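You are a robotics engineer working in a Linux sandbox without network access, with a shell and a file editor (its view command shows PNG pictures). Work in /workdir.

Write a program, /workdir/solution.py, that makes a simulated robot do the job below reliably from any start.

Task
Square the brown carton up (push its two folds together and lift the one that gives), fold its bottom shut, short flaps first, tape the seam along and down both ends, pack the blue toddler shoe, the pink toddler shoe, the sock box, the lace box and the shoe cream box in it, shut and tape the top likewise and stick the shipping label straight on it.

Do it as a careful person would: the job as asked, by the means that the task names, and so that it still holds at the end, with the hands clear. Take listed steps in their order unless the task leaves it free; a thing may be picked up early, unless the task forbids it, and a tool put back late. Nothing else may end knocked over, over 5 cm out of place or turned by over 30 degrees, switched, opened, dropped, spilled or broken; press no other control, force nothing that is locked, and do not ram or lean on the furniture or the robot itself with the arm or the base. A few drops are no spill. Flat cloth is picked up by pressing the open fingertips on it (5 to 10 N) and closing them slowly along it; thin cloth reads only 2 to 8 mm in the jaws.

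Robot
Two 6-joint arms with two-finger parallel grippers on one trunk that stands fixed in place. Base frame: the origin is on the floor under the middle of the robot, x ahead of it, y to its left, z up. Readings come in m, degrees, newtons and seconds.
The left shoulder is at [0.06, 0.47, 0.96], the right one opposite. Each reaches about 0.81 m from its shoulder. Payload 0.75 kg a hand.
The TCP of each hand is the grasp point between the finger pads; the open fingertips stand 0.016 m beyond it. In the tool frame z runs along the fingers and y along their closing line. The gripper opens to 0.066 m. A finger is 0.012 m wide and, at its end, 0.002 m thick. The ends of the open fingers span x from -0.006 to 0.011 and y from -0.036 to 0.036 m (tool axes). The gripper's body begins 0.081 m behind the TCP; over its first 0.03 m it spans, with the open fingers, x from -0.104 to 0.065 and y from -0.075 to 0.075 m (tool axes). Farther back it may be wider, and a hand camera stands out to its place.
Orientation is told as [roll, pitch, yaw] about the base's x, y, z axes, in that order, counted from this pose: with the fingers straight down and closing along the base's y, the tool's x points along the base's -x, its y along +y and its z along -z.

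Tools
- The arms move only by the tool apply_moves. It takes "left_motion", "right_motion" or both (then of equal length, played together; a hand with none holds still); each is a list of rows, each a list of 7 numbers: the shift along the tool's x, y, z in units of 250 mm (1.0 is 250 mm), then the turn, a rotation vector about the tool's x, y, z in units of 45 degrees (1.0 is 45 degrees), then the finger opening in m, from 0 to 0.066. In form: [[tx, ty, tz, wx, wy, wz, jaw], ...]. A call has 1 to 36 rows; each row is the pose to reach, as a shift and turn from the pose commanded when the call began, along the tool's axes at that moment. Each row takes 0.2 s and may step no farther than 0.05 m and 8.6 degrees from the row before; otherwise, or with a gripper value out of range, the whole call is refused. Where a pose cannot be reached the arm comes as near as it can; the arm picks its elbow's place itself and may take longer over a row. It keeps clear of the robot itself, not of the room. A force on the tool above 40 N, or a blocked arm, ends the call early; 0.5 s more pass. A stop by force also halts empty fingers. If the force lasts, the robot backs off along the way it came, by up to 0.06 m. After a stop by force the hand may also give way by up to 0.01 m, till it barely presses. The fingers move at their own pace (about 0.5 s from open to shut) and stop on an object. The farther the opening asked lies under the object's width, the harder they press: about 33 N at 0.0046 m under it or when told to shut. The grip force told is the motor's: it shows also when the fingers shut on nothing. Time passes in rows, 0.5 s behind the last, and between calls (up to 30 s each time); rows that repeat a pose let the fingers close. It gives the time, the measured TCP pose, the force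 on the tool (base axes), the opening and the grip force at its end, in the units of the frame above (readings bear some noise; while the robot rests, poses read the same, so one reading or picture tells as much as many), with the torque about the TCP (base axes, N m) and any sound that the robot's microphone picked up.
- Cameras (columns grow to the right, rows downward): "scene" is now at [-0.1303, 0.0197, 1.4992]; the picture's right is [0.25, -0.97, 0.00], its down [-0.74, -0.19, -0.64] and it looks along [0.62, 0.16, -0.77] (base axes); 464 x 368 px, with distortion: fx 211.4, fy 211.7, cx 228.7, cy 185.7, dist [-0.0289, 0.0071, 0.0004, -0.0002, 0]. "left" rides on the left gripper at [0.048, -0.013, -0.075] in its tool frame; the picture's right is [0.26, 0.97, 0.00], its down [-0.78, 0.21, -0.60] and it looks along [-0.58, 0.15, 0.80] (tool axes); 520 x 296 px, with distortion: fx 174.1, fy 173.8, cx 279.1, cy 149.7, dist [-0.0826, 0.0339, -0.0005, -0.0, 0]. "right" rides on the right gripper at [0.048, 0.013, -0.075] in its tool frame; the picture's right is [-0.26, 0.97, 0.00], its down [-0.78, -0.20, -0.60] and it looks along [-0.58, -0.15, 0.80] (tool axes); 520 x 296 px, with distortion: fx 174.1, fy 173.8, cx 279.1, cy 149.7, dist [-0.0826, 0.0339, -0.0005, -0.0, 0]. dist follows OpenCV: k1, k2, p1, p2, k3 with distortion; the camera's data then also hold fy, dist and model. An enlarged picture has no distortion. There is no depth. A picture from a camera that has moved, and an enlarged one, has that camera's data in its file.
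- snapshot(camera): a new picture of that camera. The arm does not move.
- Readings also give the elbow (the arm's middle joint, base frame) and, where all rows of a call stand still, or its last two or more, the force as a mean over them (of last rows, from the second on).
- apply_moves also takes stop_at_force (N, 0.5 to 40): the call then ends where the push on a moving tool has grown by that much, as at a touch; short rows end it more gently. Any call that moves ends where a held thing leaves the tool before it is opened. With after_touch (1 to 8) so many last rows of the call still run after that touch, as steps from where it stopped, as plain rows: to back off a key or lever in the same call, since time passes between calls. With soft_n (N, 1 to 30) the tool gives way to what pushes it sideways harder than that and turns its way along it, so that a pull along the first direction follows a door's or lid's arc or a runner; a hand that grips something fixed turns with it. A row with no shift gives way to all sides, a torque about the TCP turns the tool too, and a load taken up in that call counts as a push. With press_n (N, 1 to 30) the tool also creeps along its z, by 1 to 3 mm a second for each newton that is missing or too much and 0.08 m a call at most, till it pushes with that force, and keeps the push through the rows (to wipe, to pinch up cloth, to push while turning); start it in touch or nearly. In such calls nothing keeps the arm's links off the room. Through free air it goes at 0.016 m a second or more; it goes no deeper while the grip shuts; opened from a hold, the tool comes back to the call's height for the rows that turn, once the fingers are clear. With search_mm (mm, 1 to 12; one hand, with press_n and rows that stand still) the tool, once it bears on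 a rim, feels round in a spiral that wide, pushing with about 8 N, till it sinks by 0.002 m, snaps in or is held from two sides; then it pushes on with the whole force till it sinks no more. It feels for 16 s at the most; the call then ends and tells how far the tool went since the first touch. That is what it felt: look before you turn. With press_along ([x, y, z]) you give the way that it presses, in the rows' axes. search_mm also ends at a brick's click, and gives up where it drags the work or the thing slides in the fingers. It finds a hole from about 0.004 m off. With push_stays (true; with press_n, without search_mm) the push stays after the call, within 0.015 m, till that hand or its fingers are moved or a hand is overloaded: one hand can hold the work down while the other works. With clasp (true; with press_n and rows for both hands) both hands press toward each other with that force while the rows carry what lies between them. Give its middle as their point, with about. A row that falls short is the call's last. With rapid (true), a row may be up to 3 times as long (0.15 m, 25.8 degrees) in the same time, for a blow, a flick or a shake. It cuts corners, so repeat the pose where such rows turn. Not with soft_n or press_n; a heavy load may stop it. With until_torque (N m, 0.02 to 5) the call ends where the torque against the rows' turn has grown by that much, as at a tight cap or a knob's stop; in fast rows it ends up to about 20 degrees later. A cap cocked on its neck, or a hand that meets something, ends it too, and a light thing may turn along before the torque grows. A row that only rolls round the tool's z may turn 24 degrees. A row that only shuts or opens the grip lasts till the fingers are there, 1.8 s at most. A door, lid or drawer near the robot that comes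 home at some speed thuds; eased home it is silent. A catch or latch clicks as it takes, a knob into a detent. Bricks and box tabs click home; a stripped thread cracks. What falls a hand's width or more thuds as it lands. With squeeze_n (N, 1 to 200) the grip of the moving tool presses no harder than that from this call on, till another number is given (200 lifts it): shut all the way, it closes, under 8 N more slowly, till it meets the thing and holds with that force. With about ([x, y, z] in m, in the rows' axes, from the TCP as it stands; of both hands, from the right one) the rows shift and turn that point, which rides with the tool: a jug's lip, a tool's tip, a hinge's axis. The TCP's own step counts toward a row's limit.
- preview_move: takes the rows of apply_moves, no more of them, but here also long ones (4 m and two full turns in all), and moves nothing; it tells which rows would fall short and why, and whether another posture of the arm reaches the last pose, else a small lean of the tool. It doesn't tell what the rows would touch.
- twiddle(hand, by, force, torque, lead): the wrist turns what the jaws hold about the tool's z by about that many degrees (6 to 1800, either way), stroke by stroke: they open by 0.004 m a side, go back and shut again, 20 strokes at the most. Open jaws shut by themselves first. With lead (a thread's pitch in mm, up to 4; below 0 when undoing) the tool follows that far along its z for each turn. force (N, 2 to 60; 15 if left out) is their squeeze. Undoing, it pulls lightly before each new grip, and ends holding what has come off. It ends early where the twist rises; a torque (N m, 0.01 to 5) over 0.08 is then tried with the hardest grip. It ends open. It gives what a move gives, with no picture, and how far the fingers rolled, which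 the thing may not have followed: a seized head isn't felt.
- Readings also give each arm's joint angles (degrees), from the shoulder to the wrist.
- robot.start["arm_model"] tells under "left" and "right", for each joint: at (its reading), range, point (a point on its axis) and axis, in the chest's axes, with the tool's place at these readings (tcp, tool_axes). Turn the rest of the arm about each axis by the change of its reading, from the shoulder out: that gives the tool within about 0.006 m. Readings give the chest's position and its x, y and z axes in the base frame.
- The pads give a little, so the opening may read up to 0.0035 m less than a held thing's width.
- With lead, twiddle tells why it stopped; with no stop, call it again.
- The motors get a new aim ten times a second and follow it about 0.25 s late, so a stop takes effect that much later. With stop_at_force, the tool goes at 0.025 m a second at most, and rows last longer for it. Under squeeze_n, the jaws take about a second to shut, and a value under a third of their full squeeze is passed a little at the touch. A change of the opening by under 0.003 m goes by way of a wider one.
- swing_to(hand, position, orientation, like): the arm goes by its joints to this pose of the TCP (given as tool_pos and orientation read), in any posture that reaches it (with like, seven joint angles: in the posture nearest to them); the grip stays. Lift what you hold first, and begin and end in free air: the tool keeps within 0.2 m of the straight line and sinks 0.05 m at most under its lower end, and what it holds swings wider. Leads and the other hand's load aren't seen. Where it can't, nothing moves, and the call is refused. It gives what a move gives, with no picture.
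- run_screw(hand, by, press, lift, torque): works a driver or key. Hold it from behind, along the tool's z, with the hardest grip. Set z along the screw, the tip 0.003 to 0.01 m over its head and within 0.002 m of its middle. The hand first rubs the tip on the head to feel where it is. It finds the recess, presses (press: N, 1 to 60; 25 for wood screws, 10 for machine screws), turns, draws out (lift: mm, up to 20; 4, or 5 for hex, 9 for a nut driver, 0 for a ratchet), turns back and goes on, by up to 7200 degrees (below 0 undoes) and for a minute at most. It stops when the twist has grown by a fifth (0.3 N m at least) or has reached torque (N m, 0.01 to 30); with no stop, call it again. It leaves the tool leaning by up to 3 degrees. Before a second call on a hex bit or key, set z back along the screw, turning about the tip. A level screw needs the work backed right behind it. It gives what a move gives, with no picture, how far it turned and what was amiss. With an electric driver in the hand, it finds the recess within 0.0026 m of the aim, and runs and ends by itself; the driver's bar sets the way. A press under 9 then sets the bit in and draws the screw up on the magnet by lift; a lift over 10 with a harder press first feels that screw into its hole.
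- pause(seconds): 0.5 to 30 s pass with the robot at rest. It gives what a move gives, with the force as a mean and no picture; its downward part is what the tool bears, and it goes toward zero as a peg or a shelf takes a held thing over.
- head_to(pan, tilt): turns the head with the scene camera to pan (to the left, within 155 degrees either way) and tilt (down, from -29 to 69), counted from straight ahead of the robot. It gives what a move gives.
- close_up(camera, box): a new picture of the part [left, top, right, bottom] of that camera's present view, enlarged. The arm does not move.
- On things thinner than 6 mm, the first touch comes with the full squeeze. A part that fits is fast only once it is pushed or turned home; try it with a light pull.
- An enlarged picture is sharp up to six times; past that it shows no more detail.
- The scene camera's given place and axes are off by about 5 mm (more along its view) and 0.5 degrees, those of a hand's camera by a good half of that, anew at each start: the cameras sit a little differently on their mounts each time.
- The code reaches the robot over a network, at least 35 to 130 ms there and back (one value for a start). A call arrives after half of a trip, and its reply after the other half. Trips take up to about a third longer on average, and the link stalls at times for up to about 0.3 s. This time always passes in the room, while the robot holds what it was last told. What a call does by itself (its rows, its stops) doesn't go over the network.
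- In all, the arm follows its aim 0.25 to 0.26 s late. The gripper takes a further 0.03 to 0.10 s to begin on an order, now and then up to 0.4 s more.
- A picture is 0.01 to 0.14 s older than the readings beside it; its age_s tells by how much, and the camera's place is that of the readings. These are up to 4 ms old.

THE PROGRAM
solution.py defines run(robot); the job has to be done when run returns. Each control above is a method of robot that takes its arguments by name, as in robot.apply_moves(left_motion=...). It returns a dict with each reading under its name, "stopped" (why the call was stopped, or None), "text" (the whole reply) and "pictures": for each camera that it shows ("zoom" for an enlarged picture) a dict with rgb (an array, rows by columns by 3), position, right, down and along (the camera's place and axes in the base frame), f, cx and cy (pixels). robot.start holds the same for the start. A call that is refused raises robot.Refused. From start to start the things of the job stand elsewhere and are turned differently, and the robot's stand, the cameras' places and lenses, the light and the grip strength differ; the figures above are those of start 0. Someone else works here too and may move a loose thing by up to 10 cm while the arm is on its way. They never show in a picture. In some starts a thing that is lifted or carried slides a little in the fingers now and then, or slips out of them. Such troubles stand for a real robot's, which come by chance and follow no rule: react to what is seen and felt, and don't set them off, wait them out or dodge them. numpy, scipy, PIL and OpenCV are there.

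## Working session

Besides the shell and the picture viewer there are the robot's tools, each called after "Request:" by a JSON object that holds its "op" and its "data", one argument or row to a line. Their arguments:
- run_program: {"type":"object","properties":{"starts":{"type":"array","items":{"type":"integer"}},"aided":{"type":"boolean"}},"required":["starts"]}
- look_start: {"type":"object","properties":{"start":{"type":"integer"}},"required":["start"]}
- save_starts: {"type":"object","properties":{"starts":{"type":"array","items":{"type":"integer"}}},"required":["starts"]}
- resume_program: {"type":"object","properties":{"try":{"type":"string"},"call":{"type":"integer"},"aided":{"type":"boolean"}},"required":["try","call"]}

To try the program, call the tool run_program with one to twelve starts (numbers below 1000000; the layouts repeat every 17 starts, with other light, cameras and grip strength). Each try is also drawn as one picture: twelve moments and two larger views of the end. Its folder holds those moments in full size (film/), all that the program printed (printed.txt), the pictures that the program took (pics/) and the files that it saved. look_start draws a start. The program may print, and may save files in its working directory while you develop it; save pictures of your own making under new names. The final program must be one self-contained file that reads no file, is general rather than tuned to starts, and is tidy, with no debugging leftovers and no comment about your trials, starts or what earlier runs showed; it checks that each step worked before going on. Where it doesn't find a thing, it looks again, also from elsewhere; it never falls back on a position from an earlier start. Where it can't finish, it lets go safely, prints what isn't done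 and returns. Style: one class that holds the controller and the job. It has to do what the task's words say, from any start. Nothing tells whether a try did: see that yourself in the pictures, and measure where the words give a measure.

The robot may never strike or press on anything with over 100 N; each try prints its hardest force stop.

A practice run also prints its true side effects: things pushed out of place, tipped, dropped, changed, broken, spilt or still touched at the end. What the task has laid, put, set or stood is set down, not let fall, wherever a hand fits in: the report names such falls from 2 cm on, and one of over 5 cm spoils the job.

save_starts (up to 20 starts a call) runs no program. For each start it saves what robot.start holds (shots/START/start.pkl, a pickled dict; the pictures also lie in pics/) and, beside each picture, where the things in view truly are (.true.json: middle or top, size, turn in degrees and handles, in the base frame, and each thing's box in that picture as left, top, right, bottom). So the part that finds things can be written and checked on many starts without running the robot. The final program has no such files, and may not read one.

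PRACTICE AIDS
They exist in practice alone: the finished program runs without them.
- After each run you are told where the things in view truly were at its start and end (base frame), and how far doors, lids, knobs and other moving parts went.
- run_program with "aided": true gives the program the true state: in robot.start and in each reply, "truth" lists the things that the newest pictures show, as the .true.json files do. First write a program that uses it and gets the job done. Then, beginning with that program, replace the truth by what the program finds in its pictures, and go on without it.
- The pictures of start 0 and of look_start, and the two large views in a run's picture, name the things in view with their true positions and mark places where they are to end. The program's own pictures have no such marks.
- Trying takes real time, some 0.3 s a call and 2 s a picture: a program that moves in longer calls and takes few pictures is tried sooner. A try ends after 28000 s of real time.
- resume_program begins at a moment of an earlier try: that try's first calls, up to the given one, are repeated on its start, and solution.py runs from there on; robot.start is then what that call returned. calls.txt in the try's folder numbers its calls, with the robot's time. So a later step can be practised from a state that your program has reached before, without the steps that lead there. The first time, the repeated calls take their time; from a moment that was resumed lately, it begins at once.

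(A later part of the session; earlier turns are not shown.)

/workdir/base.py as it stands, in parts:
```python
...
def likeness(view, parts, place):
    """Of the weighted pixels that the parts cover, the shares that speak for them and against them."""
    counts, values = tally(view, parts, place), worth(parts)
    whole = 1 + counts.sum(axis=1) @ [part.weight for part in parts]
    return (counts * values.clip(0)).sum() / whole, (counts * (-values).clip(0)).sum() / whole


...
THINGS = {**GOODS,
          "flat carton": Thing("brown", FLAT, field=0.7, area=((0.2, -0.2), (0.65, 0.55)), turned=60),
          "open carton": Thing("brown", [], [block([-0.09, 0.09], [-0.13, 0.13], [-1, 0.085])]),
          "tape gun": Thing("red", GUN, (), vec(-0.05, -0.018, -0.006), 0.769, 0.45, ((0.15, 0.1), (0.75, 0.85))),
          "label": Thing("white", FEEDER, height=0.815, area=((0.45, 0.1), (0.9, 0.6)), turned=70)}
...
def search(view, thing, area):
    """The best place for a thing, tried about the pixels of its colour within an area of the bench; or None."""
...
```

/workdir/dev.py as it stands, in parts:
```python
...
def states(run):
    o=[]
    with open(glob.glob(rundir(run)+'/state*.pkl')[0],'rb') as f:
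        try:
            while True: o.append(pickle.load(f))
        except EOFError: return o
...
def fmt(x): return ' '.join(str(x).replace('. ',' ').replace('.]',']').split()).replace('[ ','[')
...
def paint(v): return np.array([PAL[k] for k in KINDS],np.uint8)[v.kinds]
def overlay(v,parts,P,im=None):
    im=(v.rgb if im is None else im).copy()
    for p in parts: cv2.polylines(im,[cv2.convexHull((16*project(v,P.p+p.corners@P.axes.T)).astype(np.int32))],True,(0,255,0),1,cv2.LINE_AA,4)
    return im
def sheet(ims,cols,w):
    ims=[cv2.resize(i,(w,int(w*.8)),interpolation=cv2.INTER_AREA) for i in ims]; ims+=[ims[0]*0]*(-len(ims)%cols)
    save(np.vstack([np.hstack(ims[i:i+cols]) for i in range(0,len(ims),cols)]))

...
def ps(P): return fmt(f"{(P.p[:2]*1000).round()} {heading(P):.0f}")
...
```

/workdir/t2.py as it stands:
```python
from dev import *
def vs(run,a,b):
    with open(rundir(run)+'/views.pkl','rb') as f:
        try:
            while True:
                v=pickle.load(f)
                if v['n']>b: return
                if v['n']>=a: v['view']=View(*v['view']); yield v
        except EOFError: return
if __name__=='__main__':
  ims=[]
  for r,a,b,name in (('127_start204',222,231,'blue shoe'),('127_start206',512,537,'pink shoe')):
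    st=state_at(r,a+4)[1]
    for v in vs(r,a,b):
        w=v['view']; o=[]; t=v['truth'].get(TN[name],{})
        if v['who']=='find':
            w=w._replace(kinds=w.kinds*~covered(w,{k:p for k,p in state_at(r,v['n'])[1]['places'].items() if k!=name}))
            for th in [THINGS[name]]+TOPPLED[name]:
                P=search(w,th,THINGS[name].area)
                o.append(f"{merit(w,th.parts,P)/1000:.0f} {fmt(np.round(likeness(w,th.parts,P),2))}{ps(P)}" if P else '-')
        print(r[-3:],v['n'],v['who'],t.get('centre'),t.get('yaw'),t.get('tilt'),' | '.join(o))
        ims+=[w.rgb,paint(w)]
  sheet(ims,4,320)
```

Request:
{"op": "run_program", "data": {
  "starts": [238,239,240,241,242,243,245,247,250,251,252,254],
  "aided": false
}}

```text
start 238: the program ran to its end; ended at 1787 s after 898 calls; force stops 0; side effects: shoe cream box was let fall 2 cm into its place; picture: runs/128_start238/film.png
truly, at the start (base frame, m): blue toddler shoe middle [0.463, 0.081, 0.781], turned 6.0 degrees; brown carton inside top [0.348, 0.396, 0.828], turned -81.0 degrees; pink toddler shoe middle [0.462, -0.056, 0.781], turned 153.0 degrees; sock box middle [0.281, -0.082, 0.756], turned -96.0 degrees; lace box middle [0.292, 0.024, 0.752], turned -105.0 degrees; shoe cream box middle [0.337, -0.174, 0.757], turned -76.0 degrees; shipping label middle [0.694, 0.45, 0.815], turned -61.0 degrees; brown carton right bottom flap middle [0.335, 0.182, 0.745], turned to -0.0 degrees (shut 90.0, open 0.0); brown carton back bottom flap middle [0.325, 0.221, 0.752], turned to 0.0 degrees (shut 90.0, open 0.0); brown carton left bottom flap middle [0.298, 0.429, 0.749], turned to 0.0 degrees (shut 90.0, open 0.0); brown carton left wall middle [0.391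, 0.443, 0.749], turned to 2.0 degrees (shut 90.0, open 0.0); brown carton back wall middle [0.423, 0.236, 0.752], turned to 178.0 degrees (shut 90.0, open 0.0); brown carton front bottom flap middle [0.3, 0.389, 0.742], turned to 0.0 degrees (shut 90.0, open 0.0); brown carton left top flap middle [0.485, 0.458, 0.749], turned to 0.0 degrees (shut 90.0, open 0.0); brown carton front top flap middle [0.495, 0.419, 0.742], turned to 0.0 degrees (shut 90.0, open 0.0); brown carton back top flap middle [0.521, 0.251, 0.752], turned to 0.0 degrees (shut 90.0, open 0.0)
truly, at the end (base frame, m): brown carton middle [0.442, -0.044, 0.797], turned -115.0 degrees; shipping label middle [0.324, 0.015, 0.855], turned 154.0 degrees
truly, parts that move: brown carton right bottom flap turns from 90 (shut) to 0 (open) degrees: -0 at the start, -5.6 to 109 on the way, 89.7 at the end; brown carton back bottom flap turns from 90 (shut) to 0 (open) degrees: 0 at the start, 0 to 90.3 on the way, 90 at the end; brown carton left bottom flap turns from 90 (shut) to 0 (open) degrees: 0 at the start, -6.9 to 103.2 on the way, 89.7 at the end; brown carton left wall turns from 90 (shut) to 0 (open) degrees: 2 at the start, 2 to 135 on the way, 89.7 at the end; brown carton back wall turns from 90 (shut) to 0 (open) degrees: 178 at the start, 45 to 178 on the way, 90.3 at the end; brown carton front bottom flap turns from 90 (shut) to 0 (open) degrees: 0 at the start, 0 to 90.3 on the way, 90 at the end; brown carton left top flap turns from 90 (shut) to 0 (open) degrees: 0 at the start, -6.7 to 103.7 on the way, 89.8 at the end; brown carton front top flap turns from 90 (shut) to 0 (open) degrees: 0 at the start, -1.5 to 90.3 on the way, 88.8 at the end
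The carton is packed, taped and labelled. 898

start 239: the program ran to its end; ended at 1638 s after 868 calls; force stops 0; side effects: none; picture: runs/128_start239/film.png
truly, at the start (base frame, m): blue toddler shoe middle [0.373, -0.159, 0.781], turned -20.0 degrees; brown carton inside top [0.351, 0.189, 0.828], turned -88.0 degrees; pink toddler shoe middle [0.283, -0.278, 0.781], turned 12.0 degrees; sock box middle [0.482, -0.303, 0.756], turned -18.0 degrees; lace box middle [0.216, -0.105, 0.752], turned 5.0 degrees; shoe cream box middle [0.247, -0.392, 0.757], turned 7.0 degrees; shipping label middle [0.605, 0.219, 0.815], turned -90.0 degrees; brown carton back bottom flap middle [0.307, 0.017, 0.752], turned to 0.0 degrees (shut 90.0, open 0.0); brown carton back wall middle [0.406, 0.021, 0.752], turned to 178.0 degrees (shut 90.0, open 0.0); brown carton front bottom flap middle [0.301, 0.187, 0.742], turned to 0.0 degrees (shut 90.0, open 0.0); brown carton left bottom flap middle [0.304, 0.227, 0.749], turned to 0.0 degrees (shut 90.0, open 0.0); brown carton left wall middle [0.399, 0.231, 0.749], turned to 2.0 degrees (shut 90.0, open 0.0); brown carton back top flap middle [0.505, 0.024, 0.752], turned to 0.0 degrees (shut 90.0, open 0.0); brown carton front top flap middle [0.499, 0.194, 0.742], turned to 0.0 degrees (shut 90.0, open 0.0); brown carton left top flap middle [0.494, 0.234, 0.749], turned to 0.0 degrees (shut 90.0, open 0.0); carton leaflet middle [0.689, -0.114, 0.873], turned -82.0 degrees
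truly, at the end (base frame, m): brown carton middle [0.441, -0.042, 0.797], turned -114.0 degrees; shipping label middle [0.32, 0.02, 0.855], turned 157.0 degrees
truly, parts that move: brown carton back bottom flap turns from 90 (shut) to 0 (open) degrees: 0 at the start, 0 to 90.3 on the way, 90 at the end; brown carton back wall turns from 90 (shut) to 0 (open) degrees: 178 at the start, 45 to 178 on the way, 89.5 at the end; brown carton front bottom flap turns from 90 (shut) to 0 (open) degrees: 0 at the start, 0 to 90.3 on the way, 90 at the end; brown carton left bottom flap turns from 90 (shut) to 0 (open) degrees: 0 at the start, -6.1 to 103.3 on the way, 89.7 at the end; brown carton left wall turns from 90 (shut) to 0 (open) degrees: 2 at the start, 2 to 135 on the way, 90.5 at the end; brown carton back top flap turns from 90 (shut) to 0 (open) degrees: 0 at the start, -1.2 to 90.3 on the way, 90 at the end; brown carton front top flap turns from 90 (shut) to 0 (open) degrees: 0 at the start, -1.5 to 90.3 on the way, 89.9 at the end; brown carton left top flap turns from 90 (shut) to 0 (open) degrees: 0 at the start, -6.2 to 102.9 on the way, 89.7 at the end
The carton is packed, taped and labelled. 868

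start 240: the program ran to its end; ended at 1974 s after 1010 calls; force stops 1, the hardest at 40 N; side effects: none; picture: runs/128_start240/film.png
truly, at the start (base frame, m): blue toddler shoe middle [0.481, -0.158, 0.781], turned -179.0 degrees; brown carton inside top [0.306, 0.22, 0.828], turned -85.0 degrees; pink toddler shoe middle [0.502, -0.336, 0.781], turned 164.0 degrees; sock box middle [0.312, -0.192, 0.756], turned -102.0 degrees; lace box middle [0.479, -0.24, 0.752], turned -101.0 degrees; shoe cream box middle [0.354, -0.295, 0.757], turned -130.0 degrees; shipping label middle [0.671, 0.3, 0.815], turned -53.0 degrees; brown carton right bottom flap middle [0.279, 0.007, 0.745], turned to -0.0 degrees (shut 90.0, open 0.0); brown carton back bottom flap middle [0.272, 0.047, 0.752], turned to 0.0 degrees (shut 90.0, open 0.0); brown carton back wall middle [0.371, 0.055, 0.752], turned to 178.0 degrees (shut 90.0, open 0.0); brown carton back top flap middle [0.469, 0.064, 0.752], turned to 0.0 degrees (shut 90.0, open 0.0); brown carton front bottom flap middle [0.257, 0.216, 0.742], turned to 0.0 degrees (shut 90.0, open 0.0); brown carton left bottom flap middle [0.257, 0.256, 0.749], turned to 0.0 degrees (shut 90.0, open 0.0); brown carton left wall middle [0.352, 0.265, 0.749], turned to 2.0 degrees (shut 90.0, open 0.0); brown carton left top flap middle [0.447, 0.273, 0.749], turned to 0.0 degrees (shut 90.0, open 0.0); brown carton front top flap middle [0.454, 0.233, 0.742], turned to 0.0 degrees (shut 90.0, open 0.0)
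truly, at the end (base frame, m): brown carton middle [0.446, 0.064, 0.797], turned -115.0 degrees; shoe cream box middle [0.453, 0.155, 0.764], turned -21.0 degrees; shipping label middle [0.671, 0.3, 0.815], turned -53.0 degrees
truly, parts that move: brown carton right bottom flap turns from 90 (shut) to 0 (open) degrees: -0 at the start, -7.6 to 103.2 on the way, 89.7 at the end; brown carton back bottom flap turns from 90 (shut) to 0 (open) degrees: 0 at the start, 0 to 90.3 on the way, 90 at the end; brown carton back wall turns from 90 (shut) to 0 (open) degrees: 178 at the start, 45 to 178 on the way, 90.7 at the end; brown carton back top flap turns from 90 (shut) to 0 (open) degrees: 0 at the start, -1.7 to 90.3 on the way, 52.7 at the end; brown carton front bottom flap turns from 90 (shut) to 0 (open) degrees: 0 at the start, 0 to 90.3 on the way, 90 at the end; brown carton left bottom flap turns from 90 (shut) to 0 (open) degrees: 0 at the start, -6.3 to 107 on the way, 89.7 at the end; brown carton left wall turns from 90 (shut) to 0 (open) degrees: 2 at the start, 2 to 135 on the way, 89.3 at the end; brown carton left top flap turns from 90 (shut) to 0 (open) degrees: 0 at the start, -7 to 107.6 on the way, 87.9 at the end
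ERR AssertionError('LATE') ['run:1772', 'attempt:1819', 'att 1010

start 241: the program ran to its end; ended at 2103 s after 1054 calls; force stops 2, the hardest at 40 N; side effects: pk gun is still touched; picture: runs/128_start241/film.png
truly, at the start (base frame, m): blue toddler shoe middle [0.499, -0.211, 0.781], turned 2.0 degrees; brown carton inside top [0.295, 0.211, 0.828], turned -85.0 degrees; pink toddler shoe middle [0.491, -0.3, 0.781], turned 4.0 degrees; sock box middle [0.32, -0.298, 0.756], turned 142.0 degrees; lace box middle [0.56, -0.055, 0.752], turned -84.0 degrees; shoe cream box middle [0.395, -0.426, 0.757], turned 134.0 degrees; shipping label middle [0.7, 0.3, 0.815], turned -104.0 degrees; brown carton left wall middle [0.341, 0.255, 0.749], turned to 2.0 degrees (shut 90.0, open 0.0); brown carton front bottom flap middle [0.246, 0.206, 0.742], turned to 0.0 degrees (shut 90.0, open 0.0); brown carton left bottom flap middle [0.246, 0.247, 0.749], turned to 0.0 degrees (shut 90.0, open 0.0); brown carton back wall middle [0.359, 0.046, 0.752], turned to 178.0 degrees (shut 90.0, open 0.0); brown carton back bottom flap middle [0.261, 0.037, 0.752], turned to 0.0 degrees (shut 90.0, open 0.0); brown carton front top flap middle [0.443, 0.224, 0.742], turned to 0.0 degrees (shut 90.0, open 0.0); brown carton left top flap middle [0.435, 0.263, 0.749], turned to 0.0 degrees (shut 90.0, open 0.0); brown carton back top flap middle [0.458, 0.055, 0.752], turned to 0.0 degrees (shut 90.0, open 0.0); red tape gun middle [0.48, 0.433, 0.769], turned -2.0 degrees
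truly, at the end (base frame, m): brown carton middle [0.465, 0.076, 0.797], turned -116.0 degrees; blue toddler shoe middle [0.418, 0.055, 0.788], turned 63.0 degrees; shoe cream box middle [0.478, 0.171, 0.764], turned -24.0 degrees; shipping label middle [0.7, 0.3, 0.815], turned -104.0 degrees; red tape gun middle [0.482, 0.409, 0.77], turned 17.0 degrees; brown carton left wall middle [0.443, 0.228, 0.797], turned to 89.6 degrees (shut 90.0, open 0.0); brown carton left top flap middle [0.424, 0.189, 0.851], turned to 87.7 degrees (shut 90.0, open 0.0); brown carton back wall middle [0.309, 0.151, 0.797], turned to 90.4 degrees (shut 90.0, open 0.0); brown carton back top flap middle [0.34, 0.136, 0.879], turned to 52.6 degrees (shut 90.0, open 0.0); label feeder middle [0.725, 0.294, 0.777], turned -104.0 degrees; brown carton front top flap middle [0.435, 0.091, 0.879], turned to 52.3 degrees (shut 90.0, open 0.0); brown carton right top flap middle [0.35, 0.039, 0.851], turned to 87.8 degrees (shut 90.0, open 0.0); brown carton right wall middle [0.331, 0.0, 0.797], turned to 89.6 degrees (shut 90.0, open 0.0)
truly, parts that move: brown carton left wall turns from 90 (shut) to 0 (open) degrees: 2 at the start, 2 to 135 on the way, 89.6 at the end; brown carton front bottom flap turns from 90 (shut) to 0 (open) degrees: 0 at the start, 0 to 90.3 on the way, 90 at the end; brown carton left bottom flap turns from 90 (shut) to 0 (open) degrees: 0 at the start, -6 to 104.5 on the way, 89.7 at the end; brown carton back wall turns from 90 (shut) to 0 (open) degrees: 178 at the start, 45 to 178 on the way, 90.4 at the end; brown carton back bottom flap turns from 90 (shut) to 0 (open) degrees: 0 at the start, 0 to 90.3 on the way, 90 at the end; brown carton front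 top flap turns from 90 (shut) to 0 (open) degrees: 0 at the start, -0.4 to 90.3 on the way, 52.3 at the end; brown carton left top flap turns from 90 (shut) to 0 (open) degrees: 0 at the start, -5.6 to 108.9 on the way, 87.7 at the end; brown carton back top flap turns from 90 (shut) to 0 (open) degrees: 0 at the start, -1.5 to 90.3 on the way, 52.6 at the end
ERR AssertionError('LATE') ['run:1772', 'attempt:1819', 'att 1054

start 242: the program ran to its end; ended at 1662 s after 807 calls; force stops 0; side effects: none; picture: runs/128_start242/film.png
truly, at the start (base frame, m): blue toddler shoe middle [0.416, -0.082, 0.781], turned -149.0 degrees; brown carton inside top [0.324, 0.287, 0.828], turned -113.0 degrees; pink toddler shoe middle [0.489, -0.31, 0.781], turned -71.0 degrees; sock box middle [0.259, -0.183, 0.756], turned -18.0 degrees; lace box middle [0.389, -0.217, 0.752], turned -165.0 degrees; shoe cream box middle [0.235, -0.375, 0.757], turned -68.0 degrees; shipping label middle [0.583, 0.336, 0.815], turned -102.0 degrees; brown carton back top flap middle [0.393, 0.073, 0.752], turned to 0.0 degrees (shut 90.0, open 0.0); brown carton back wall middle [0.303, 0.112, 0.752], turned to 178.0 degrees (shut 90.0, open 0.0); brown carton left wall middle [0.386, 0.305, 0.749], turned to 2.0 degrees (shut 90.0, open 0.0); brown carton left bottom flap middle [0.299, 0.342, 0.749], turned to 0.0 degrees (shut 90.0, open 0.0); brown carton front bottom flap middle [0.279, 0.307, 0.742], turned to 0.0 degrees (shut 90.0, open 0.0); brown carton left top flap middle [0.473, 0.267, 0.749], turned to 0.0 degrees (shut 90.0, open 0.0); brown carton front top flap middle [0.461, 0.229, 0.742], turned to 0.0 degrees (shut 90.0, open 0.0); brown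 carton back bottom flap middle [0.212, 0.151, 0.752], turned to 0.0 degrees (shut 90.0, open 0.0); label feeder middle [0.608, 0.33, 0.777], turned -102.0 degrees
truly, at the end (base frame, m): brown carton middle [0.433, -0.041, 0.797], turned -115.0 degrees; shipping label middle [0.311, 0.017, 0.855], turned 153.0 degrees
truly, parts that move: brown carton back top flap turns from 90 (shut) to 0 (open) degrees: 0 at the start, -2.8 to 90.3 on the way, 90.1 at the end; brown carton back wall turns from 90 (shut) to 0 (open) degrees: 178 at the start, 45 to 178 on the way, 90.4 at the end; brown carton left wall turns from 90 (shut) to 0 (open) degrees: 2 at the start, 2 to 135 on the way, 89.6 at the end; brown carton left bottom flap turns from 90 (shut) to 0 (open) degrees: 0 at the start, -6 to 109 on the way, 89.7 at the end; brown carton front bottom flap turns from 90 (shut) to 0 (open) degrees: 0 at the start, 0 to 90.3 on the way, 90 at the end; brown carton left top flap turns from 90 (shut) to 0 (open) degrees: 0 at the start, -6 to 111.8 on the way, 89.9 at the end; brown carton front top flap turns from 90 (shut) to 0 (open) degrees: 0 at the start, -1.4 to 90.3 on the way, 90.1 at the end; brown carton back bottom flap turns from 90 (shut) to 0 (open) degrees: 0 at the start, 0 to 90.3 on the way, 90 at the end
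The carton is packed, taped and labelled. 807

start 243: the program ran to its end; ended at 1620 s after 820 calls; force stops 0; side effects: none; picture: runs/128_start243/film.png
truly, at the start (base frame, m): blue toddler shoe middle [0.448, -0.239, 0.781], turned -15.0 degrees; brown carton inside top [0.302, 0.15, 0.828], turned -100.0 degrees; pink toddler shoe middle [0.497, -0.408, 0.781], turned -12.0 degrees; sock box middle [0.275, -0.193, 0.756], turned -127.0 degrees; lace box middle [0.562, -0.118, 0.752], turned 93.0 degrees; shoe cream box middle [0.253, -0.393, 0.757], turned -78.0 degrees; shipping label middle [0.608, 0.235, 0.815], turned -89.0 degrees; brown carton left wall middle [0.357, 0.181, 0.749], turned to 2.0 degrees (shut 90.0, open 0.0); brown carton left top flap middle [0.451, 0.165, 0.749], turned to 0.0 degrees (shut 90.0, open 0.0); brown carton front top flap middle [0.448, 0.125, 0.742], turned to 0.0 degrees (shut 90.0, open 0.0); brown carton left bottom flap middle [0.264, 0.197, 0.749], turned to 0.0 degrees (shut 90.0, open 0.0); brown carton front bottom flap middle [0.253, 0.158, 0.742], turned to 0.0 degrees (shut 90.0, open 0.0); brown carton back wall middle [0.322, -0.026, 0.752], turned to 178.0 degrees (shut 90.0, open 0.0); brown carton back top flap middle [0.419, -0.043, 0.752], turned to 0.0 degrees (shut 90.0, open 0.0); label feeder middle [0.634, 0.235, 0.777], turned -89.0 degrees; brown carton back bottom flap middle [0.224, -0.009, 0.752], turned to 0.0 degrees (shut 90.0, open 0.0)
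truly, at the end (base frame, m): brown carton middle [0.443, -0.039, 0.797], turned -111.0 degrees; shipping label middle [0.316, 0.013, 0.855], turned 156.0 degrees
truly, parts that move: brown carton left wall turns from 90 (shut) to 0 (open) degrees: 2 at the start, 2 to 135 on the way, 89.9 at the end; brown carton left top flap turns from 90 (shut) to 0 (open) degrees: 0 at the start, -6.6 to 106.5 on the way, 89.7 at the end; brown carton front top flap turns from 90 (shut) to 0 (open) degrees: 0 at the start, -1.4 to 90.3 on the way, 89.8 at the end; brown carton left bottom flap turns from 90 (shut) to 0 (open) degrees: 0 at the start, -6.9 to 103.9 on the way, 89.7 at the end; brown carton front bottom flap turns from 90 (shut) to 0 (open) degrees: 0 at the start, 0 to 90.3 on the way, 90 at the end; brown carton back wall turns from 90 (shut) to 0 (open) degrees: 178 at the start, 45 to 178 on the way, 90 at the end; brown carton back top flap turns from 90 (shut) to 0 (open) degrees: 0 at the start, -2.8 to 90.3 on the way, 90 at the end; brown carton back bottom flap turns from 90 (shut) to 0 (open) degrees: 0 at the start, 0 to 90.3 on the way, 90 at the end
The carton is packed, taped and labelled. 820

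start 245: the program ran to its end; ended at 1752 s after 971 calls; force stops 0; side effects: none; picture: runs/128_start245/film.png
truly, at the start (base frame, m): blue toddler shoe middle [0.529, -0.207, 0.781], turned 62.0 degrees; brown carton inside top [0.308, 0.236, 0.828], turned -79.0 degrees; pink toddler shoe middle [0.385, -0.258, 0.781], turned 82.0 degrees; sock box middle [0.285, -0.205, 0.756], turned -87.0 degrees; lace box middle [0.354, -0.109, 0.752], turned -67.0 degrees; shoe cream box middle [0.264, -0.335, 0.757], turned -14.0 degrees; shipping label middle [0.653, 0.347, 0.815], turned -121.0 degrees; brown carton left wall middle [0.348, 0.286, 0.749], turned to 2.0 degrees (shut 90.0, open 0.0); brown carton back bottom flap middle [0.293, 0.06, 0.752], turned to 0.0 degrees (shut 90.0, open 0.0); brown carton left top flap middle [0.441, 0.304, 0.749], turned to 0.0 degrees (shut 90.0, open 0.0); brown carton left bottom flap middle [0.255, 0.267, 0.749], turned to 0.0 degrees (shut 90.0, open 0.0); brown carton front top flap middle [0.453, 0.266, 0.742], turned to 0.0 degrees (shut 90.0, open 0.0); brown carton front bottom flap middle [0.259, 0.227, 0.742], turned to 0.0 degrees (shut 90.0, open 0.0); brown carton back wall middle [0.39, 0.08, 0.752], turned to 178.0 degrees (shut 90.0, open 0.0); brown carton back top flap middle [0.487, 0.099, 0.752], turned to 0.0 degrees (shut 90.0, open 0.0); red tape gun middle [0.478, 0.519, 0.769], turned 6.0 degrees
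truly, at the end (base frame, m): brown carton middle [0.427, -0.027, 0.797], turned -122.0 degrees; blue toddler shoe middle [0.471, -0.168, 0.781], turned 59.0 degrees; pink toddler shoe middle [0.434, -0.403, 0.781], turned -2.0 degrees; sock box middle [0.363, -0.279, 0.756], turned -138.0 degrees; lace box middle [0.597, -0.386, 0.752], turned 0.0 degrees; shoe cream box middle [0.264, -0.335, 0.757], turned -14.0 degrees; shipping label middle [0.653, 0.347, 0.815], turned -121.0 degrees; brown carton left top flap middle [0.422, 0.129, 0.892], turned to 0.0 degrees (shut 90.0, open 0.0)
truly, parts that move: brown carton left wall turns from 90 (shut) to 0 (open) degrees: 2 at the start, 2 to 135 on the way, 91.3 at the end; brown carton back bottom flap turns from 90 (shut) to 0 (open) degrees: 0 at the start, -0.5 to 90.3 on the way, 90.1 at the end; brown carton left top flap turns from 90 (shut) to 0 (open) degrees: 0 at the start, 0 to 0 on the way, 0 at the end; brown carton left bottom flap turns from 90 (shut) to 0 (open) degrees: 0 at the start, -6 to 110.1 on the way, 89.9 at the end; brown carton front top flap turns from 90 (shut) to 0 (open) degrees: 0 at the start, 0 to 3.1 on the way, 0.7 at the end; brown carton front bottom flap turns from 90 (shut) to 0 (open) degrees: 0 at the start, 0 to 90.3 on the way, 90.1 at the end; brown carton back wall turns from 90 (shut) to 0 (open) degrees: 178 at the start, 45 to 178 on the way, 88.7 at the end; brown carton back top flap turns from 90 (shut) to 0 (open) degrees: 0 at the start, -1.2 to 2.5 on the way, 0.5 at the end
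Not done: pack the blue shoe, pack the pink shoe, pack the s 971

start 247: the program ran to its end; ended at 1513 s after 772 calls; force stops 0; side effects: none; picture: runs/128_start247/film.png
truly, at the start (base frame, m): blue toddler shoe middle [0.382, -0.22, 0.781], turned 162.0 degrees; brown carton inside top [0.298, 0.174, 0.828], turned -90.0 degrees; pink toddler shoe middle [0.535, -0.396, 0.781], turned 141.0 degrees; sock box middle [0.386, -0.485, 0.756], turned 104.0 degrees; lace box middle [0.382, -0.374, 0.752], turned 151.0 degrees; shoe cream box middle [0.272, -0.373, 0.757], turned 166.0 degrees; shipping label middle [0.654, 0.247, 0.815], turned -70.0 degrees; brown carton back bottom flap middle [0.249, 0.004, 0.752], turned to 0.0 degrees (shut 90.0, open 0.0); brown carton back wall middle [0.348, 0.004, 0.752], turned to 178.0 degrees (shut 90.0, open 0.0); brown carton right bottom flap middle [0.253, -0.037, 0.745], turned to -0.0 degrees (shut 90.0, open 0.0); brown carton right wall middle [0.348, -0.036, 0.745], turned to 2.0 degrees (shut 90.0, open 0.0); brown carton front bottom flap middle [0.248, 0.173, 0.742], turned to 0.0 degrees (shut 90.0, open 0.0); brown carton left bottom flap middle [0.252, 0.214, 0.749], turned to 0.0 degrees (shut 90.0, open 0.0); brown carton left wall middle [0.347, 0.214, 0.749], turned to 2.0 degrees (shut 90.0, open 0.0); brown carton back top flap middle [0.447, 0.004, 0.752], turned to 0.0 degrees (shut 90.0, open 0.0); brown carton front top flap middle [0.446, 0.174, 0.742], turned to 0.0 degrees (shut 90.0, open 0.0)
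truly, at the end (base frame, m): brown carton middle [0.442, -0.045, 0.797], turned -115.0 degrees; shipping label middle [0.324, 0.014, 0.855], turned 155.0 degrees
truly, parts that move: brown carton back bottom flap turns from 90 (shut) to 0 (open) degrees: 0 at the start, 0 to 90.3 on the way, 90 at the end; brown carton back wall turns from 90 (shut) to 0 (open) degrees: 178 at the start, 45 to 178 on the way, 90.2 at the end; brown carton right bottom flap turns from 90 (shut) to 0 (open) degrees: -0 at the start, -6.5 to 103.8 on the way, 89.7 at the end; brown carton right wall turns from 90 (shut) to 0 (open) degrees: 2 at the start, 2 to 135 on the way, 89.8 at the end; brown carton front bottom flap turns from 90 (shut) to 0 (open) degrees: 0 at the start, 0 to 90.3 on the way, 90 at the end; brown carton left bottom flap turns from 90 (shut) to 0 (open) degrees: 0 at the start, -6.3 to 104.8 on the way, 89.7 at the end; brown carton left wall turns from 90 (shut) to 0 (open) degrees: 2 at the start, 2 to 135 on the way, 89.8 at the end; brown carton back top flap turns from 90 (shut) to 0 (open) degrees: 0 at the start, -0.6 to 90.3 on the way, 90 at the end
The carton is packed, taped and labelled. 772

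start 250: the program ran to its end; ended at 1508 s after 744 calls; force stops 0; side effects: none; picture: runs/128_start250/film.png
truly, at the start (base frame, m): blue toddler shoe middle [0.465, -0.113, 0.781], turned -20.0 degrees; brown carton inside top [0.474, 0.224, 0.828], turned -96.0 degrees; pink toddler shoe middle [0.575, -0.228, 0.781], turned -9.0 degrees; sock box middle [0.344, -0.234, 0.756], turned -98.0 degrees; lace box middle [0.505, -0.342, 0.752], turned -143.0 degrees; shoe cream box middle [0.369, -0.321, 0.757], turned -152.0 degrees; shipping label middle [0.759, 0.303, 0.815], turned -58.0 degrees; brown carton front bottom flap middle [0.425, 0.229, 0.742], turned to 0.0 degrees (shut 90.0, open 0.0); brown carton left bottom flap middle [0.433, 0.268, 0.749], turned to 0.0 degrees (shut 90.0, open 0.0); brown carton back bottom flap middle [0.409, 0.06, 0.752], turned to 0.0 degrees (shut 90.0, open 0.0); brown carton left wall middle [0.527, 0.259, 0.749], turned to 2.0 degrees (shut 90.0, open 0.0); brown carton back wall middle [0.507, 0.05, 0.752], turned to 178.0 degrees (shut 90.0, open 0.0); brown carton front top flap middle [0.622, 0.21, 0.742], turned to 0.0 degrees (shut 90.0, open 0.0); brown carton left top flap middle [0.622, 0.25, 0.749], turned to 0.0 degrees (shut 90.0, open 0.0); brown carton back top flap middle [0.606, 0.041, 0.752], turned to 0.0 degrees (shut 90.0, open 0.0)
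truly, at the end (base frame, m): brown carton middle [0.272, 0.153, 0.881], turned -140.0 degrees; blue toddler shoe middle [0.369, -0.4, 0.781], turned -8.0 degrees; brown carton inside top [0.328, 0.087, 0.931], turned -140.0 degrees; pink toddler shoe middle [0.575, -0.221, 0.781], turned 88.0 degrees; sock box middle [0.295, -0.291, 0.756], turned 167.0 degrees; lace box middle [0.505, -0.342, 0.752], turned -143.0 degrees; shoe cream box middle [0.369, -0.321, 0.757], turned -152.0 degrees; shipping label middle [0.759, 0.303, 0.815], turned -58.0 degrees; brown carton left bottom flap middle [0.395, 0.142, 0.933], turned to 90.0 degrees (shut 90.0, open 0.0); brown carton front bottom flap middle [0.3, 0.121, 0.937], turned to 90.3 degrees (shut 90.0, open 0.0); brown carton left wall middle [0.427, 0.171, 0.881], turned to 92.0 degrees (shut 90.0, open 0.0)
truly, parts that move: brown carton front bottom flap turns from 90 (shut) to 0 (open) degrees: 0 at the start, -0.2 to 90.3 on the way, 90.3 at the end; brown carton left bottom flap turns from 90 (shut) to 0 (open) degrees: 0 at the start, -5.9 to 108.4 on the way, 90 at the end; brown carton back bottom flap turns from 90 (shut) to 0 (open) degrees: 0 at the start, -0.2 to 90.3 on the way, 90.3 at the end; brown carton left wall turns from 90 (shut) to 0 (open) degrees: 2 at the start, 2 to 135 on the way, 92 at the end; brown carton back wall turns from 90 (shut) to 0 (open) degrees: 178 at the start, 45 to 178 on the way, 88 at the end; brown carton front top flap turns from 90 (shut) to 0 (open) degrees: 0 at the start, -0.5 to 3.5 on the way, 0.2 at the end; brown carton left top flap turns from 90 (shut) to 0 (open) degrees: 0 at the start, 0 to 0 on the way, 0 at the end; brown carton back top flap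 turns from 90 (shut) to 0 (open) degrees: 0 at the start, -1.3 to 2.7 on the way, 0.4 at the end
Not done: shut and tape its bottom, turn it upright, set it  744

start 251: the program ran to its end; ended at 1689 s after 864 calls; force stops 0; side effects: none; picture: runs/128_start251/film.png
truly, at the start (base frame, m): blue toddler shoe middle [0.546, -0.283, 0.781], turned 171.0 degrees; brown carton inside top [0.341, 0.099, 0.828], turned -67.0 degrees; pink toddler shoe middle [0.534, -0.439, 0.781], turned 127.0 degrees; sock box middle [0.329, -0.329, 0.756], turned -112.0 degrees; lace box middle [0.424, -0.226, 0.752], turned 4.0 degrees; shoe cream box middle [0.389, -0.48, 0.757], turned 120.0 degrees; shipping label middle [0.721, 0.225, 0.815], turned -125.0 degrees; brown carton left bottom flap middle [0.284, 0.119, 0.749], turned to 0.0 degrees (shut 90.0, open 0.0); brown carton front bottom flap middle [0.296, 0.08, 0.742], turned to 0.0 degrees (shut 90.0, open 0.0); brown carton left wall middle [0.372, 0.155, 0.749], turned to 2.0 degrees (shut 90.0, open 0.0); brown carton back bottom flap middle [0.362, -0.076, 0.752], turned to 0.0 degrees (shut 90.0, open 0.0); brown carton back wall middle [0.453, -0.038, 0.752], turned to 178.0 degrees (shut 90.0, open 0.0); brown carton left top flap middle [0.459, 0.192, 0.749], turned to 0.0 degrees (shut 90.0, open 0.0); brown carton front top flap middle [0.478, 0.157, 0.742], turned to 0.0 degrees (shut 90.0, open 0.0); brown carton back top flap middle [0.544, 0.0, 0.752], turned to 0.0 degrees (shut 90.0, open 0.0)
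truly, at the end (base frame, m): brown carton middle [0.437, -0.036, 0.797], turned -111.0 degrees; blue toddler shoe middle [0.385, -0.064, 0.788], turned 66.0 degrees; shipping label middle [0.315, 0.012, 0.855], turned 158.0 degrees
truly, parts that move: brown carton left bottom flap turns from 90 (shut) to 0 (open) degrees: 0 at the start, -7.3 to 107.3 on the way, 89.7 at the end; brown carton front bottom flap turns from 90 (shut) to 0 (open) degrees: 0 at the start, 0 to 90.3 on the way, 90 at the end; brown carton left wall turns from 90 (shut) to 0 (open) degrees: 2 at the start, 2 to 135 on the way, 90.9 at the end; brown carton back bottom flap turns from 90 (shut) to 0 (open) degrees: 0 at the start, 0 to 90.3 on the way, 90 at the end; brown carton back wall turns from 90 (shut) to 0 (open) degrees: 178 at the start, 45 to 178 on the way, 89.1 at the end; brown carton left top flap turns from 90 (shut) to 0 (open) degrees: 0 at the start, -6.8 to 108.7 on the way, 89.8 at the end; brown carton front top flap turns from 90 (shut) to 0 (open) degrees: 0 at the start, -1.4 to 90.3 on the way, 87.8 at the end; brown carton back top flap turns from 90 (shut) to 0 (open) degrees: 0 at the start, -1.5 to 90.3 on the way, 90 at the end
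The carton is packed, taped and labelled. 864

start 252: the program ran to its end; ended at 1845 s after 945 calls; force stops 0; side effects: none; picture: runs/128_start252/film.png
truly, at the start (base frame, m): blue toddler shoe middle [0.444, -0.457, 0.781], turned 1.0 degrees; brown carton inside top [0.405, 0.13, 0.828], turned -90.0 degrees; pink toddler shoe middle [0.594, -0.331, 0.781], turned -108.0 degrees; sock box middle [0.459, -0.301, 0.756], turned 68.0 degrees; lace box middle [0.327, -0.352, 0.752], turned -81.0 degrees; shoe cream box middle [0.485, -0.392, 0.757], turned -89.0 degrees; shipping label middle [0.685, 0.235, 0.815], turned -90.0 degrees; brown carton left bottom flap middle [0.36, 0.17, 0.749], turned to 0.0 degrees (shut 90.0, open 0.0); brown carton front bottom flap middle [0.356, 0.13, 0.742], turned to 0.0 degrees (shut 90.0, open 0.0); brown carton left wall middle [0.455, 0.17, 0.749], turned to 2.0 degrees (shut 90.0, open 0.0); brown carton back bottom flap middle [0.356, -0.04, 0.752], turned to 0.0 degrees (shut 90.0, open 0.0); brown carton back wall middle [0.455, -0.04, 0.752], turned to 178.0 degrees (shut 90.0, open 0.0); brown carton left top flap middle [0.55, 0.17, 0.749], turned to 0.0 degrees (shut 90.0, open 0.0); brown carton front top flap middle [0.554, 0.13, 0.742], turned to 0.0 degrees (shut 90.0, open 0.0); brown carton back top flap middle [0.554, -0.04, 0.752], turned to 0.0 degrees (shut 90.0, open 0.0); red tape gun middle [0.474, 0.409, 0.769], turned 10.0 degrees
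truly, at the end (base frame, m): brown carton middle [0.442, -0.051, 0.797], turned -116.0 degrees; shipping label middle [0.324, 0.011, 0.855], turned 151.0 degrees
truly, parts that move: brown carton left bottom flap turns from 90 (shut) to 0 (open) degrees: 0 at the start, -5.9 to 108.2 on the way, 89.7 at the end; brown carton front bottom flap turns from 90 (shut) to 0 (open) degrees: 0 at the start, -1.5 to 90.3 on the way, 90 at the end; brown carton left wall turns from 90 (shut) to 0 (open) degrees: 2 at the start, 2 to 135 on the way, 89.7 at the end; brown carton back bottom flap turns from 90 (shut) to 0 (open) degrees: 0 at the start, -0.9 to 90.3 on the way, 90 at the end; brown carton back wall turns from 90 (shut) to 0 (open) degrees: 178 at the start, 45 to 178 on the way, 90.3 at the end; brown carton left top flap turns from 90 (shut) to 0 (open) degrees: 0 at the start, -6.7 to 106.3 on the way, 89.9 at the end; brown carton front top flap turns from 90 (shut) to 0 (open) degrees: 0 at the start, -1.4 to 90.3 on the way, 90.1 at the end; brown carton back top flap turns from 90 (shut) to 0 (open) degrees: 0 at the start, -1.1 to 90.3 on the way, 90.1 at the end
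The carton is packed, taped and labelled. 945

start 254: the program ran to its end; ended at 993 s after 655 calls; force stops 0; side effects: none; picture: runs/128_start254/film.png
truly, at the start (base frame, m): blue toddler shoe middle [0.479, -0.134, 0.781], turned 31.0 degrees; brown carton inside top [0.39, 0.285, 0.828], turned -117.0 degrees; pink toddler shoe middle [0.47, -0.314, 0.781], turned 98.0 degrees; sock box middle [0.345, -0.33, 0.756], turned 39.0 degrees; lace box middle [0.291, -0.104, 0.752], turned 92.0 degrees; shoe cream box middle [0.239, -0.252, 0.757], turned -84.0 degrees; shipping label middle [0.709, 0.279, 0.815], turned -81.0 degrees; brown carton left wall middle [0.452, 0.299, 0.749], turned to 2.0 degrees (shut 90.0, open 0.0); brown carton left bottom flap middle [0.367, 0.342, 0.749], turned to 0.0 degrees (shut 90.0, open 0.0); brown carton front bottom flap middle [0.346, 0.307, 0.742], turned to 0.0 degrees (shut 90.0, open 0.0); brown carton left top flap middle [0.537, 0.257, 0.749], turned to 0.0 degrees (shut 90.0, open 0.0); brown carton front top flap middle [0.522, 0.219, 0.742], turned to 0.0 degrees (shut 90.0, open 0.0); brown carton back wall middle [0.358, 0.111, 0.752], turned to 178.0 degrees (shut 90.0, open 0.0); brown carton back bottom flap middle [0.27, 0.156, 0.752], turned to 0.0 degrees (shut 90.0, open 0.0); brown carton right top flap middle [0.425, 0.033, 0.745], turned to -0.0 degrees (shut 90.0, open 0.0); brown carton back top flap middle [0.446, 0.067, 0.752], turned to 0.0 degrees (shut 90.0, open 0.0)
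truly, at the end (base frame, m): blue toddler shoe middle [0.58, -0.218, 0.781], turned 94.0 degrees; brown carton inside top [0.39, 0.285, 0.828], turned -117.0 degrees; pink toddler shoe middle [0.47, -0.314, 0.781], turned 98.0 degrees; sock box middle [0.345, -0.33, 0.756], turned 39.0 degrees; lace box middle [0.291, -0.104, 0.752], turned 92.0 degrees; shoe cream box middle [0.603, -0.372, 0.757], turned 5.0 degrees; shipping label middle [0.709, 0.279, 0.815], turned -81.0 degrees
truly, parts that move: brown carton left wall turns from 90 (shut) to 0 (open) degrees: 2 at the start, 2 to 2 on the way, 2 at the end; brown carton left bottom flap turns from 90 (shut) to 0 (open) degrees: 0 at the start, 0 to 0 on the way, 0 at the end; brown carton front bottom flap turns from 90 (shut) to 0 (open) degrees: 0 at the start, 0 to 0 on the way, 0 at the end; brown carton left top flap turns from 90 (shut) to 0 (open) degrees: 0 at the start, 0 to 0 on the way, 0 at the end; brown carton front top flap turns from 90 (shut) to 0 (open) degrees: 0 at the start, 0 to 0 on the way, 0 at the end; brown carton back wall turns from 90 (shut) to 0 (open) degrees: 178 at the start, 178 to 178 on the way, 178 at the end; brown carton back bottom flap turns from 90 (shut) to 0 (open) degrees: 0 at the start, 0 to 0 on the way, 0 at the end; brown carton right top flap turns from 90 (shut) to 0 (open) degrees: -0 at the start, -0 to -0 on the way, -0 at the end
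Not done: make room on the bench, square the carton up, stan 655
```

```bash
cd /workdir
for d in runs/128_start*; do echo "--${d#*start}"; grep -E "^== |Could not|STOP|draw " $d/log.txt | sed 's/^\[[0-9]*\] //; s/Could not [^:]*: /! /' | cut -c1-90 | awk '/^==/{h=$2;next}{print h": "$0}' | uniq -c | head -12; done
```

```text
--238
--239
      1 1: ! the right hand falls short in row 1 (row 1: the arm would meet the robot's body; short b
--240
      2 9: ! the pink shoe is not in the fingers
      1 14: ! the left hand falls short in row 1 (row 1: the arm would meet the other arm; short by 0.
      1 14: STOP 751 stopped in row 29 (left hand): the force on the tool passed its limit at 40 N (th
      2 14: ! the tape does not stick
--241
      1 5: STOP 443 stopped in row 14 (left hand): the held thing left the tool; the commanded pose i
      1 5: ! stopped in row 14 (left hand): the held thing left the tool; the commanded pose is now t
      1 14: draw tape gun [335 327] 16
      1 14: ! the left hand falls short in row 3 (row 3: the arm would meet the other arm; short by 0.
      1 14: ! the tape does not stick
      1 14: STOP 874 stopped in row 30 (left hand): the force on the tool passed its limit at 40 N (th
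      1 14: ! the left hand falls short in row 3 (row 3: the arm would meet the other arm; short by 0.
      1 14: ! the left hand falls short in row 1 (row 1: the arm would meet the other arm; short by 0.
      1 14: STOP 1049 stopped in row 28 (left hand): the force on the tool passed its limit at 40 N (t
--242
--243
--245
      1 2: ! the folds do not give
      6 8: ! the blue shoe has swivelled in the fingers
      1 8: Not done: pack the blue shoe, pack the pink shoe, pack the sock box, pack the lace box, pa
--247
--250
      1 2: ! the folds do not give
      1 5: ! the tape has left the seam
      5 5: ! the left arm cannot follow its way
      1 5: Not done: shut and tape its bottom, turn it upright, set it ready for packing, pack the bl
--251
--252
      1 2: ! the carton has been moved
      1 5: ! the tape has left the seam
      2 8: ! the blue shoe has swivelled in the fingers
--254
      6 1: ! the lace box is nowhere to be seen
      1 1: Not done: make room on the bench, square the carton up, stand it on end, set it ready for 
```

```bash
cd /workdir; export OMP_NUM_THREADS=1; s(){ echo "--$1"; awk "/^== $2 /{f=1} /^== $3 /{f=0} f" runs/128_start$1/log.txt | grep -vE "shorts|astride|rolled|level|out |long|glance|Could not" | cut -c1-${5:-170} | head -$4; }; s 240 14 15 12; s 241 14 15 9; s 250 5 6 15; s 252 5 6 10; s 245 8 9 30 | grep -E "hold|pick" | grep -v FAIL | head -6; cat > t3.py <<'E'
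from dev import *
for s in (240,241,250,252,238,242,243):
    T=states(f'128_start{s}'); d=T[-1][1]; print(s,fmt(d['offset']['left'].round(1)),fmt(d['offset']['right'].round(1)),'grip',max(R['right_finger_force'] for _,_,R in T),max(R['left_finger_force'] for _,_,R in T)); last=None; o=''
    for n,d,R in T:
        if d['held'] and (k:=fmt((d['held'].p[::2]*1000).round()))!=last: o+=f' {n}{k}'; last=k
    print(o[:330])
for r in ('128_start245','127_start206','127_start215'): print(r,max(R['right_finger_force'] for _,_,R in states(r)))
E
python t3.py
```

```text
--240
== 14 @656
[686] held L e[-1 -1 0] F[3 0 -1] w0 R e[-1 -2 3] F[0 2 19] w66
0; 0; r 7.5; !! 713 heard snap, rip
7.5; 7.5; 7.5; 0; 0; !! 718 heard snap
0; 0; r 8.5; !! 727 heard snap, rip
8.5; 8.5; 8.5; 0; 0; !! 732 heard snap
0; 0; !! 740 left hand  row 2 (row 2: the arm would meet the other arm; short by 0.004 m and 0.0 degrees)
!! 741 left hand  row 1 (row 1: the arm would meet the other arm; short by 0.01 m and 1.0 degrees)
[741] FAIL ['seal:1627', 'lay_strip:1596', 'tape_near_end:1560', 'up_to:1550', 'roll:1544', 'move:633']
STOP 751 stopped in row 29 (left hand): the force on the tool passed its limit at 40 N (the reading
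[775] held L e[0 0 -1] F[3 1 -1] w0 R e[1 -0 4] F[0 1 19] w66
0; 0; !! 801 heard rip, snap, rip
--241
== 14 @633
[663] held L e[-1 1 1] F[3 -1 1] w0 R e[-1 -1 6] F[0 -1 19] w66
[671] draw tape gun [335 327] 16
0; 0; 7.5; 7.5; 0; 0; 0; 0; r 8.5; 8.5; 8.5; 8.5; 0; !! 731 heard snap
0; 0; 0; !! 740 left hand  row 3 (row 3: the arm would meet the other arm; short by 0.014 m and 1.0 degrees)
[740] FAIL ['seal:1627', 'lay_strip:1596', 'tape_near_end:1560', 'up_to:1550', 'roll:1544', 'move:633']
[767] held L e[0 -1 1] F[3 1 0] w0 R e[-3 -0 6] F[1 3 21] w66
0; 0; 7.5; 7.5; 0; 0; 0; 0; r 8.5; !! 821 left hand  row 1 (row 1: the arm would meet the other arm; short by 0.006 m and 0.0 degrees)
8.5; 8.5; 8.5; 0; !! 826 heard snap
--250
== 5 @472
[502] held L e[0 -0 1] F[0 -0 -3] w0 R e[-1 0 10] F[-1 2 19] w66
0; 0; r 7.5; 7.5; r 7.5; r 7.5; rr r [549] end L e[-1 -1 2] F[3 -4 5] w22
r r r r r r [556] end L e[-0 5 -4] F[-1 2 -2] w22
r [562] seek 0.005 L e[6 -10 1] F[-3 -2 -2] w22
[564] seek 0.017 L e[6 -10 0] F[-4 -1 -1] w22
[566] seek -0.007 L e[8 -11 1] F[-3 -1 -2] w22
[568] FAIL ['seal:1627', 'lay_strip:1604', 'press_on:1588']
!! 573 heard snap
[613] FAIL ['seal:1625', 'shut:1397', 'fold_all_flaps:1382', 'move:630']
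[645] FAIL ['seal:1625', 'shut:1397', 'fold_all_flaps:1382', 'move:630']
[677] FAIL ['seal:1625', 'shut:1397', 'fold_all_flaps:1382', 'move:630']
[709] FAIL ['seal:1625', 'shut:1397', 'fold_all_flaps:1382', 'move:630']
[741] FAIL ['seal:1625', 'shut:1397', 'fold_all_flaps:1382', 'move:630']
Not done: shut and tape its bottom, turn it upright, set it ready for packing, pack the blue shoe, pack the pink shoe, pack the sock box, pack the lace box, pack the shoe
--252
== 5 @333
[363] held L e[2 -2 2] F[0 -0 -3] w0 R e[1 2 8] F[-0 2 20] w66
0; 0; r 7.5; 7.5; r 7.5; r 7.5; r r r [395] end L e[-1 -3 -5] F[4 -5 2] w22
r r r [401] seek -0.002 L e[1 -4 2] F[-3 -2 3] w22
[403] seek 0.010 L e[1 -5 3] F[-3 -2 4] w22
[405] seek -0.014 L e[0 -4 3] F[-2 -3 3] w22
[407] FAIL ['seal:1627', 'lay_strip:1600', 'press_on:1588']
!! 413 heard snap
[433] held L e[-0 -3 -0] F[0 -1 -2] w0 R e[2 -0 9] F[-0 -3 19] w66
0; 0; 7.5; r 7.5; r 7.5; r 7.5; r r r [465] end L e[-1 -5 -3] F[3 -6 3] w22
[593] pick blue shoe [528 -181] 67
 hold [1 -6 2 142] [0.22 0.12]
[660] pick blue shoe [516 -176] 66
 hold [8 12 2 179] [0.23 0.06]
[727] pick blue shoe [502 -170] 67
 hold [4 -10 3 141] [0.25 0.1 ]
240 [-1 -0.1 -0.3 4.3 -0.4 0 ] [-1.1 0.5 -0 0.7 1.3 0 ] grip 22.6 22.7
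 394[152 116] 400[148 116] 422[153 116] 432[166 99] 433[154 117] 702[152 116] 708[147 120] 722[142 133] 736[151 128] 749[149 130] 750[159 117] 760[151 128] 761[160 116] 791[152 116] 797[142 128] 811[142 133] 826[152 127] 840[156 127] 852[162 127] 871[167 123] 872[169 120] 921[152 116] 927[146 122] 941[142 133] 956[151 127] 970[1
241 [0.2 0.6 0.1 -3.1 3.2 0 ] [-0.4 0.2 0.3 5.2 -1.7 0 ] grip 21.4 21.9
 393[152 116] 399[134 137] 411[140 136] 431[145 134] 441[154 126] 442[160 118] 704[152 116] 710[132 136] 722[141 139] 736[148 139] 748[146 142] 749[163 121] 798[152 116] 804[133 136] 816[138 139] 831[146 137] 843[149 137] 855[154 136] 872[149 143] 873[167 121] 883[150 141] 884[167 120] 914[152 116] 920[134 135] 932[136 137] 946[
250 [0 0 -0.4 -0.5 0.3 0 ] [0.2 -0.4 0.2 -0.2 -2 0 ] grip 33.4 33.5
 533[152 116] 539[151 113] 559[151 116] 576[146 114] 577[146 115]
252 [-1.8 -0.2 -0.1 3.2 3.4 0 ] [0.3 -0.2 -0.1 0.3 0.8 0 ] grip 28.6 28.7
 379[152 116] 385[152 110] 415[140 130] 416[152 116] 455[151 116] 479[144 129] 489[154 116] 810[152 116] 816[152 114] 840[145 130] 856[148 122] 857[153 116]
238 [-1.2 0.2 0.1 3 0.7 0 ] [0.7 0.6 -0.5 -1.8 1.2 0 ] grip 33.7 33.6
 484[152 116] 490[148 115] 510[145 123] 520[146 122] 521[150 116] 756[152 116] 762[144 115] 782[139 126] 794[140 123] 795[147 115]
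242 [1.1 -0.2 -0.1 -2.8 -0.6 0 ] [-1 -0.1 -0.6 2.1 0.6 0 ] grip 34.0 33.7
 390[152 116] 396[155 116] 420[145 135] 430[150 131] 431[158 120] 663[152 116] 669[153 116] 693[146 132] 703[153 124] 704[157 118]
243 [-1 -0.4 0.4 1.4 1.9 0 ] [1 0.2 0.3 -1.4 -0.9 0 ] grip 26.6 26.6
 427[152 116] 433[149 118] 453[148 124] 463[160 107] 464[154 115] 694[152 116] 700[150 117] 720[149 122] 732[157 110] 733[153 115]
128_start245 27.6
127_start206 33.3
127_start215 34.1
```

```bash
cd /workdir; export OMP_NUM_THREADS=1; cat > t4.py <<'E'
from dev import *
from t2 import vs
ims=[]
V=[v for v in vs('128_start254',160,330) if np.linalg.norm(v['point'][:2]-(0.291,-0.104))<0.05]
print([v['n'] for v in V])
for v in (V[0],V[-1]):
    w=v['view']; th=THINGS['lace box']; P=search(w,th,th.area); print(ps(P),likeness(w,th.parts,P)); ims+=[overlay(w,th.parts,P),paint(w)]
V=[v for v in vs('128_start245',500,760) if v['who']=='check_hold']
ims+=[v['view'].rgb for v in V[:2]]
V=[v for v in vs('128_start240',690,800) if v['who']=='find_roller']; print([v['n'] for v in V])
ims+=[v['view'].rgb for v in V[:2]]
sheet(ims,4,320)
E
python t4.py; grep -n FAIL runs/128_start254/log.txt | head -1
```

```text
[177, 179, 181, 185, 187, 189, 203, 211, 227, 229, 231, 235, 237, 239, 245, 253, 285, 290, 292, 294, 298, 300, 302, 316]
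[226 -99] -13 (np.float64(0.08673954372623574), np.float64(0.07295627376425856))
[318 -126] 175 (np.float64(0.23924528301886794), np.float64(0.09735849056603774))
[708, 722, 736, 749, 760, 797]
3:[213] FAIL ['make_room:1043', 'find_in_reach:922']
```

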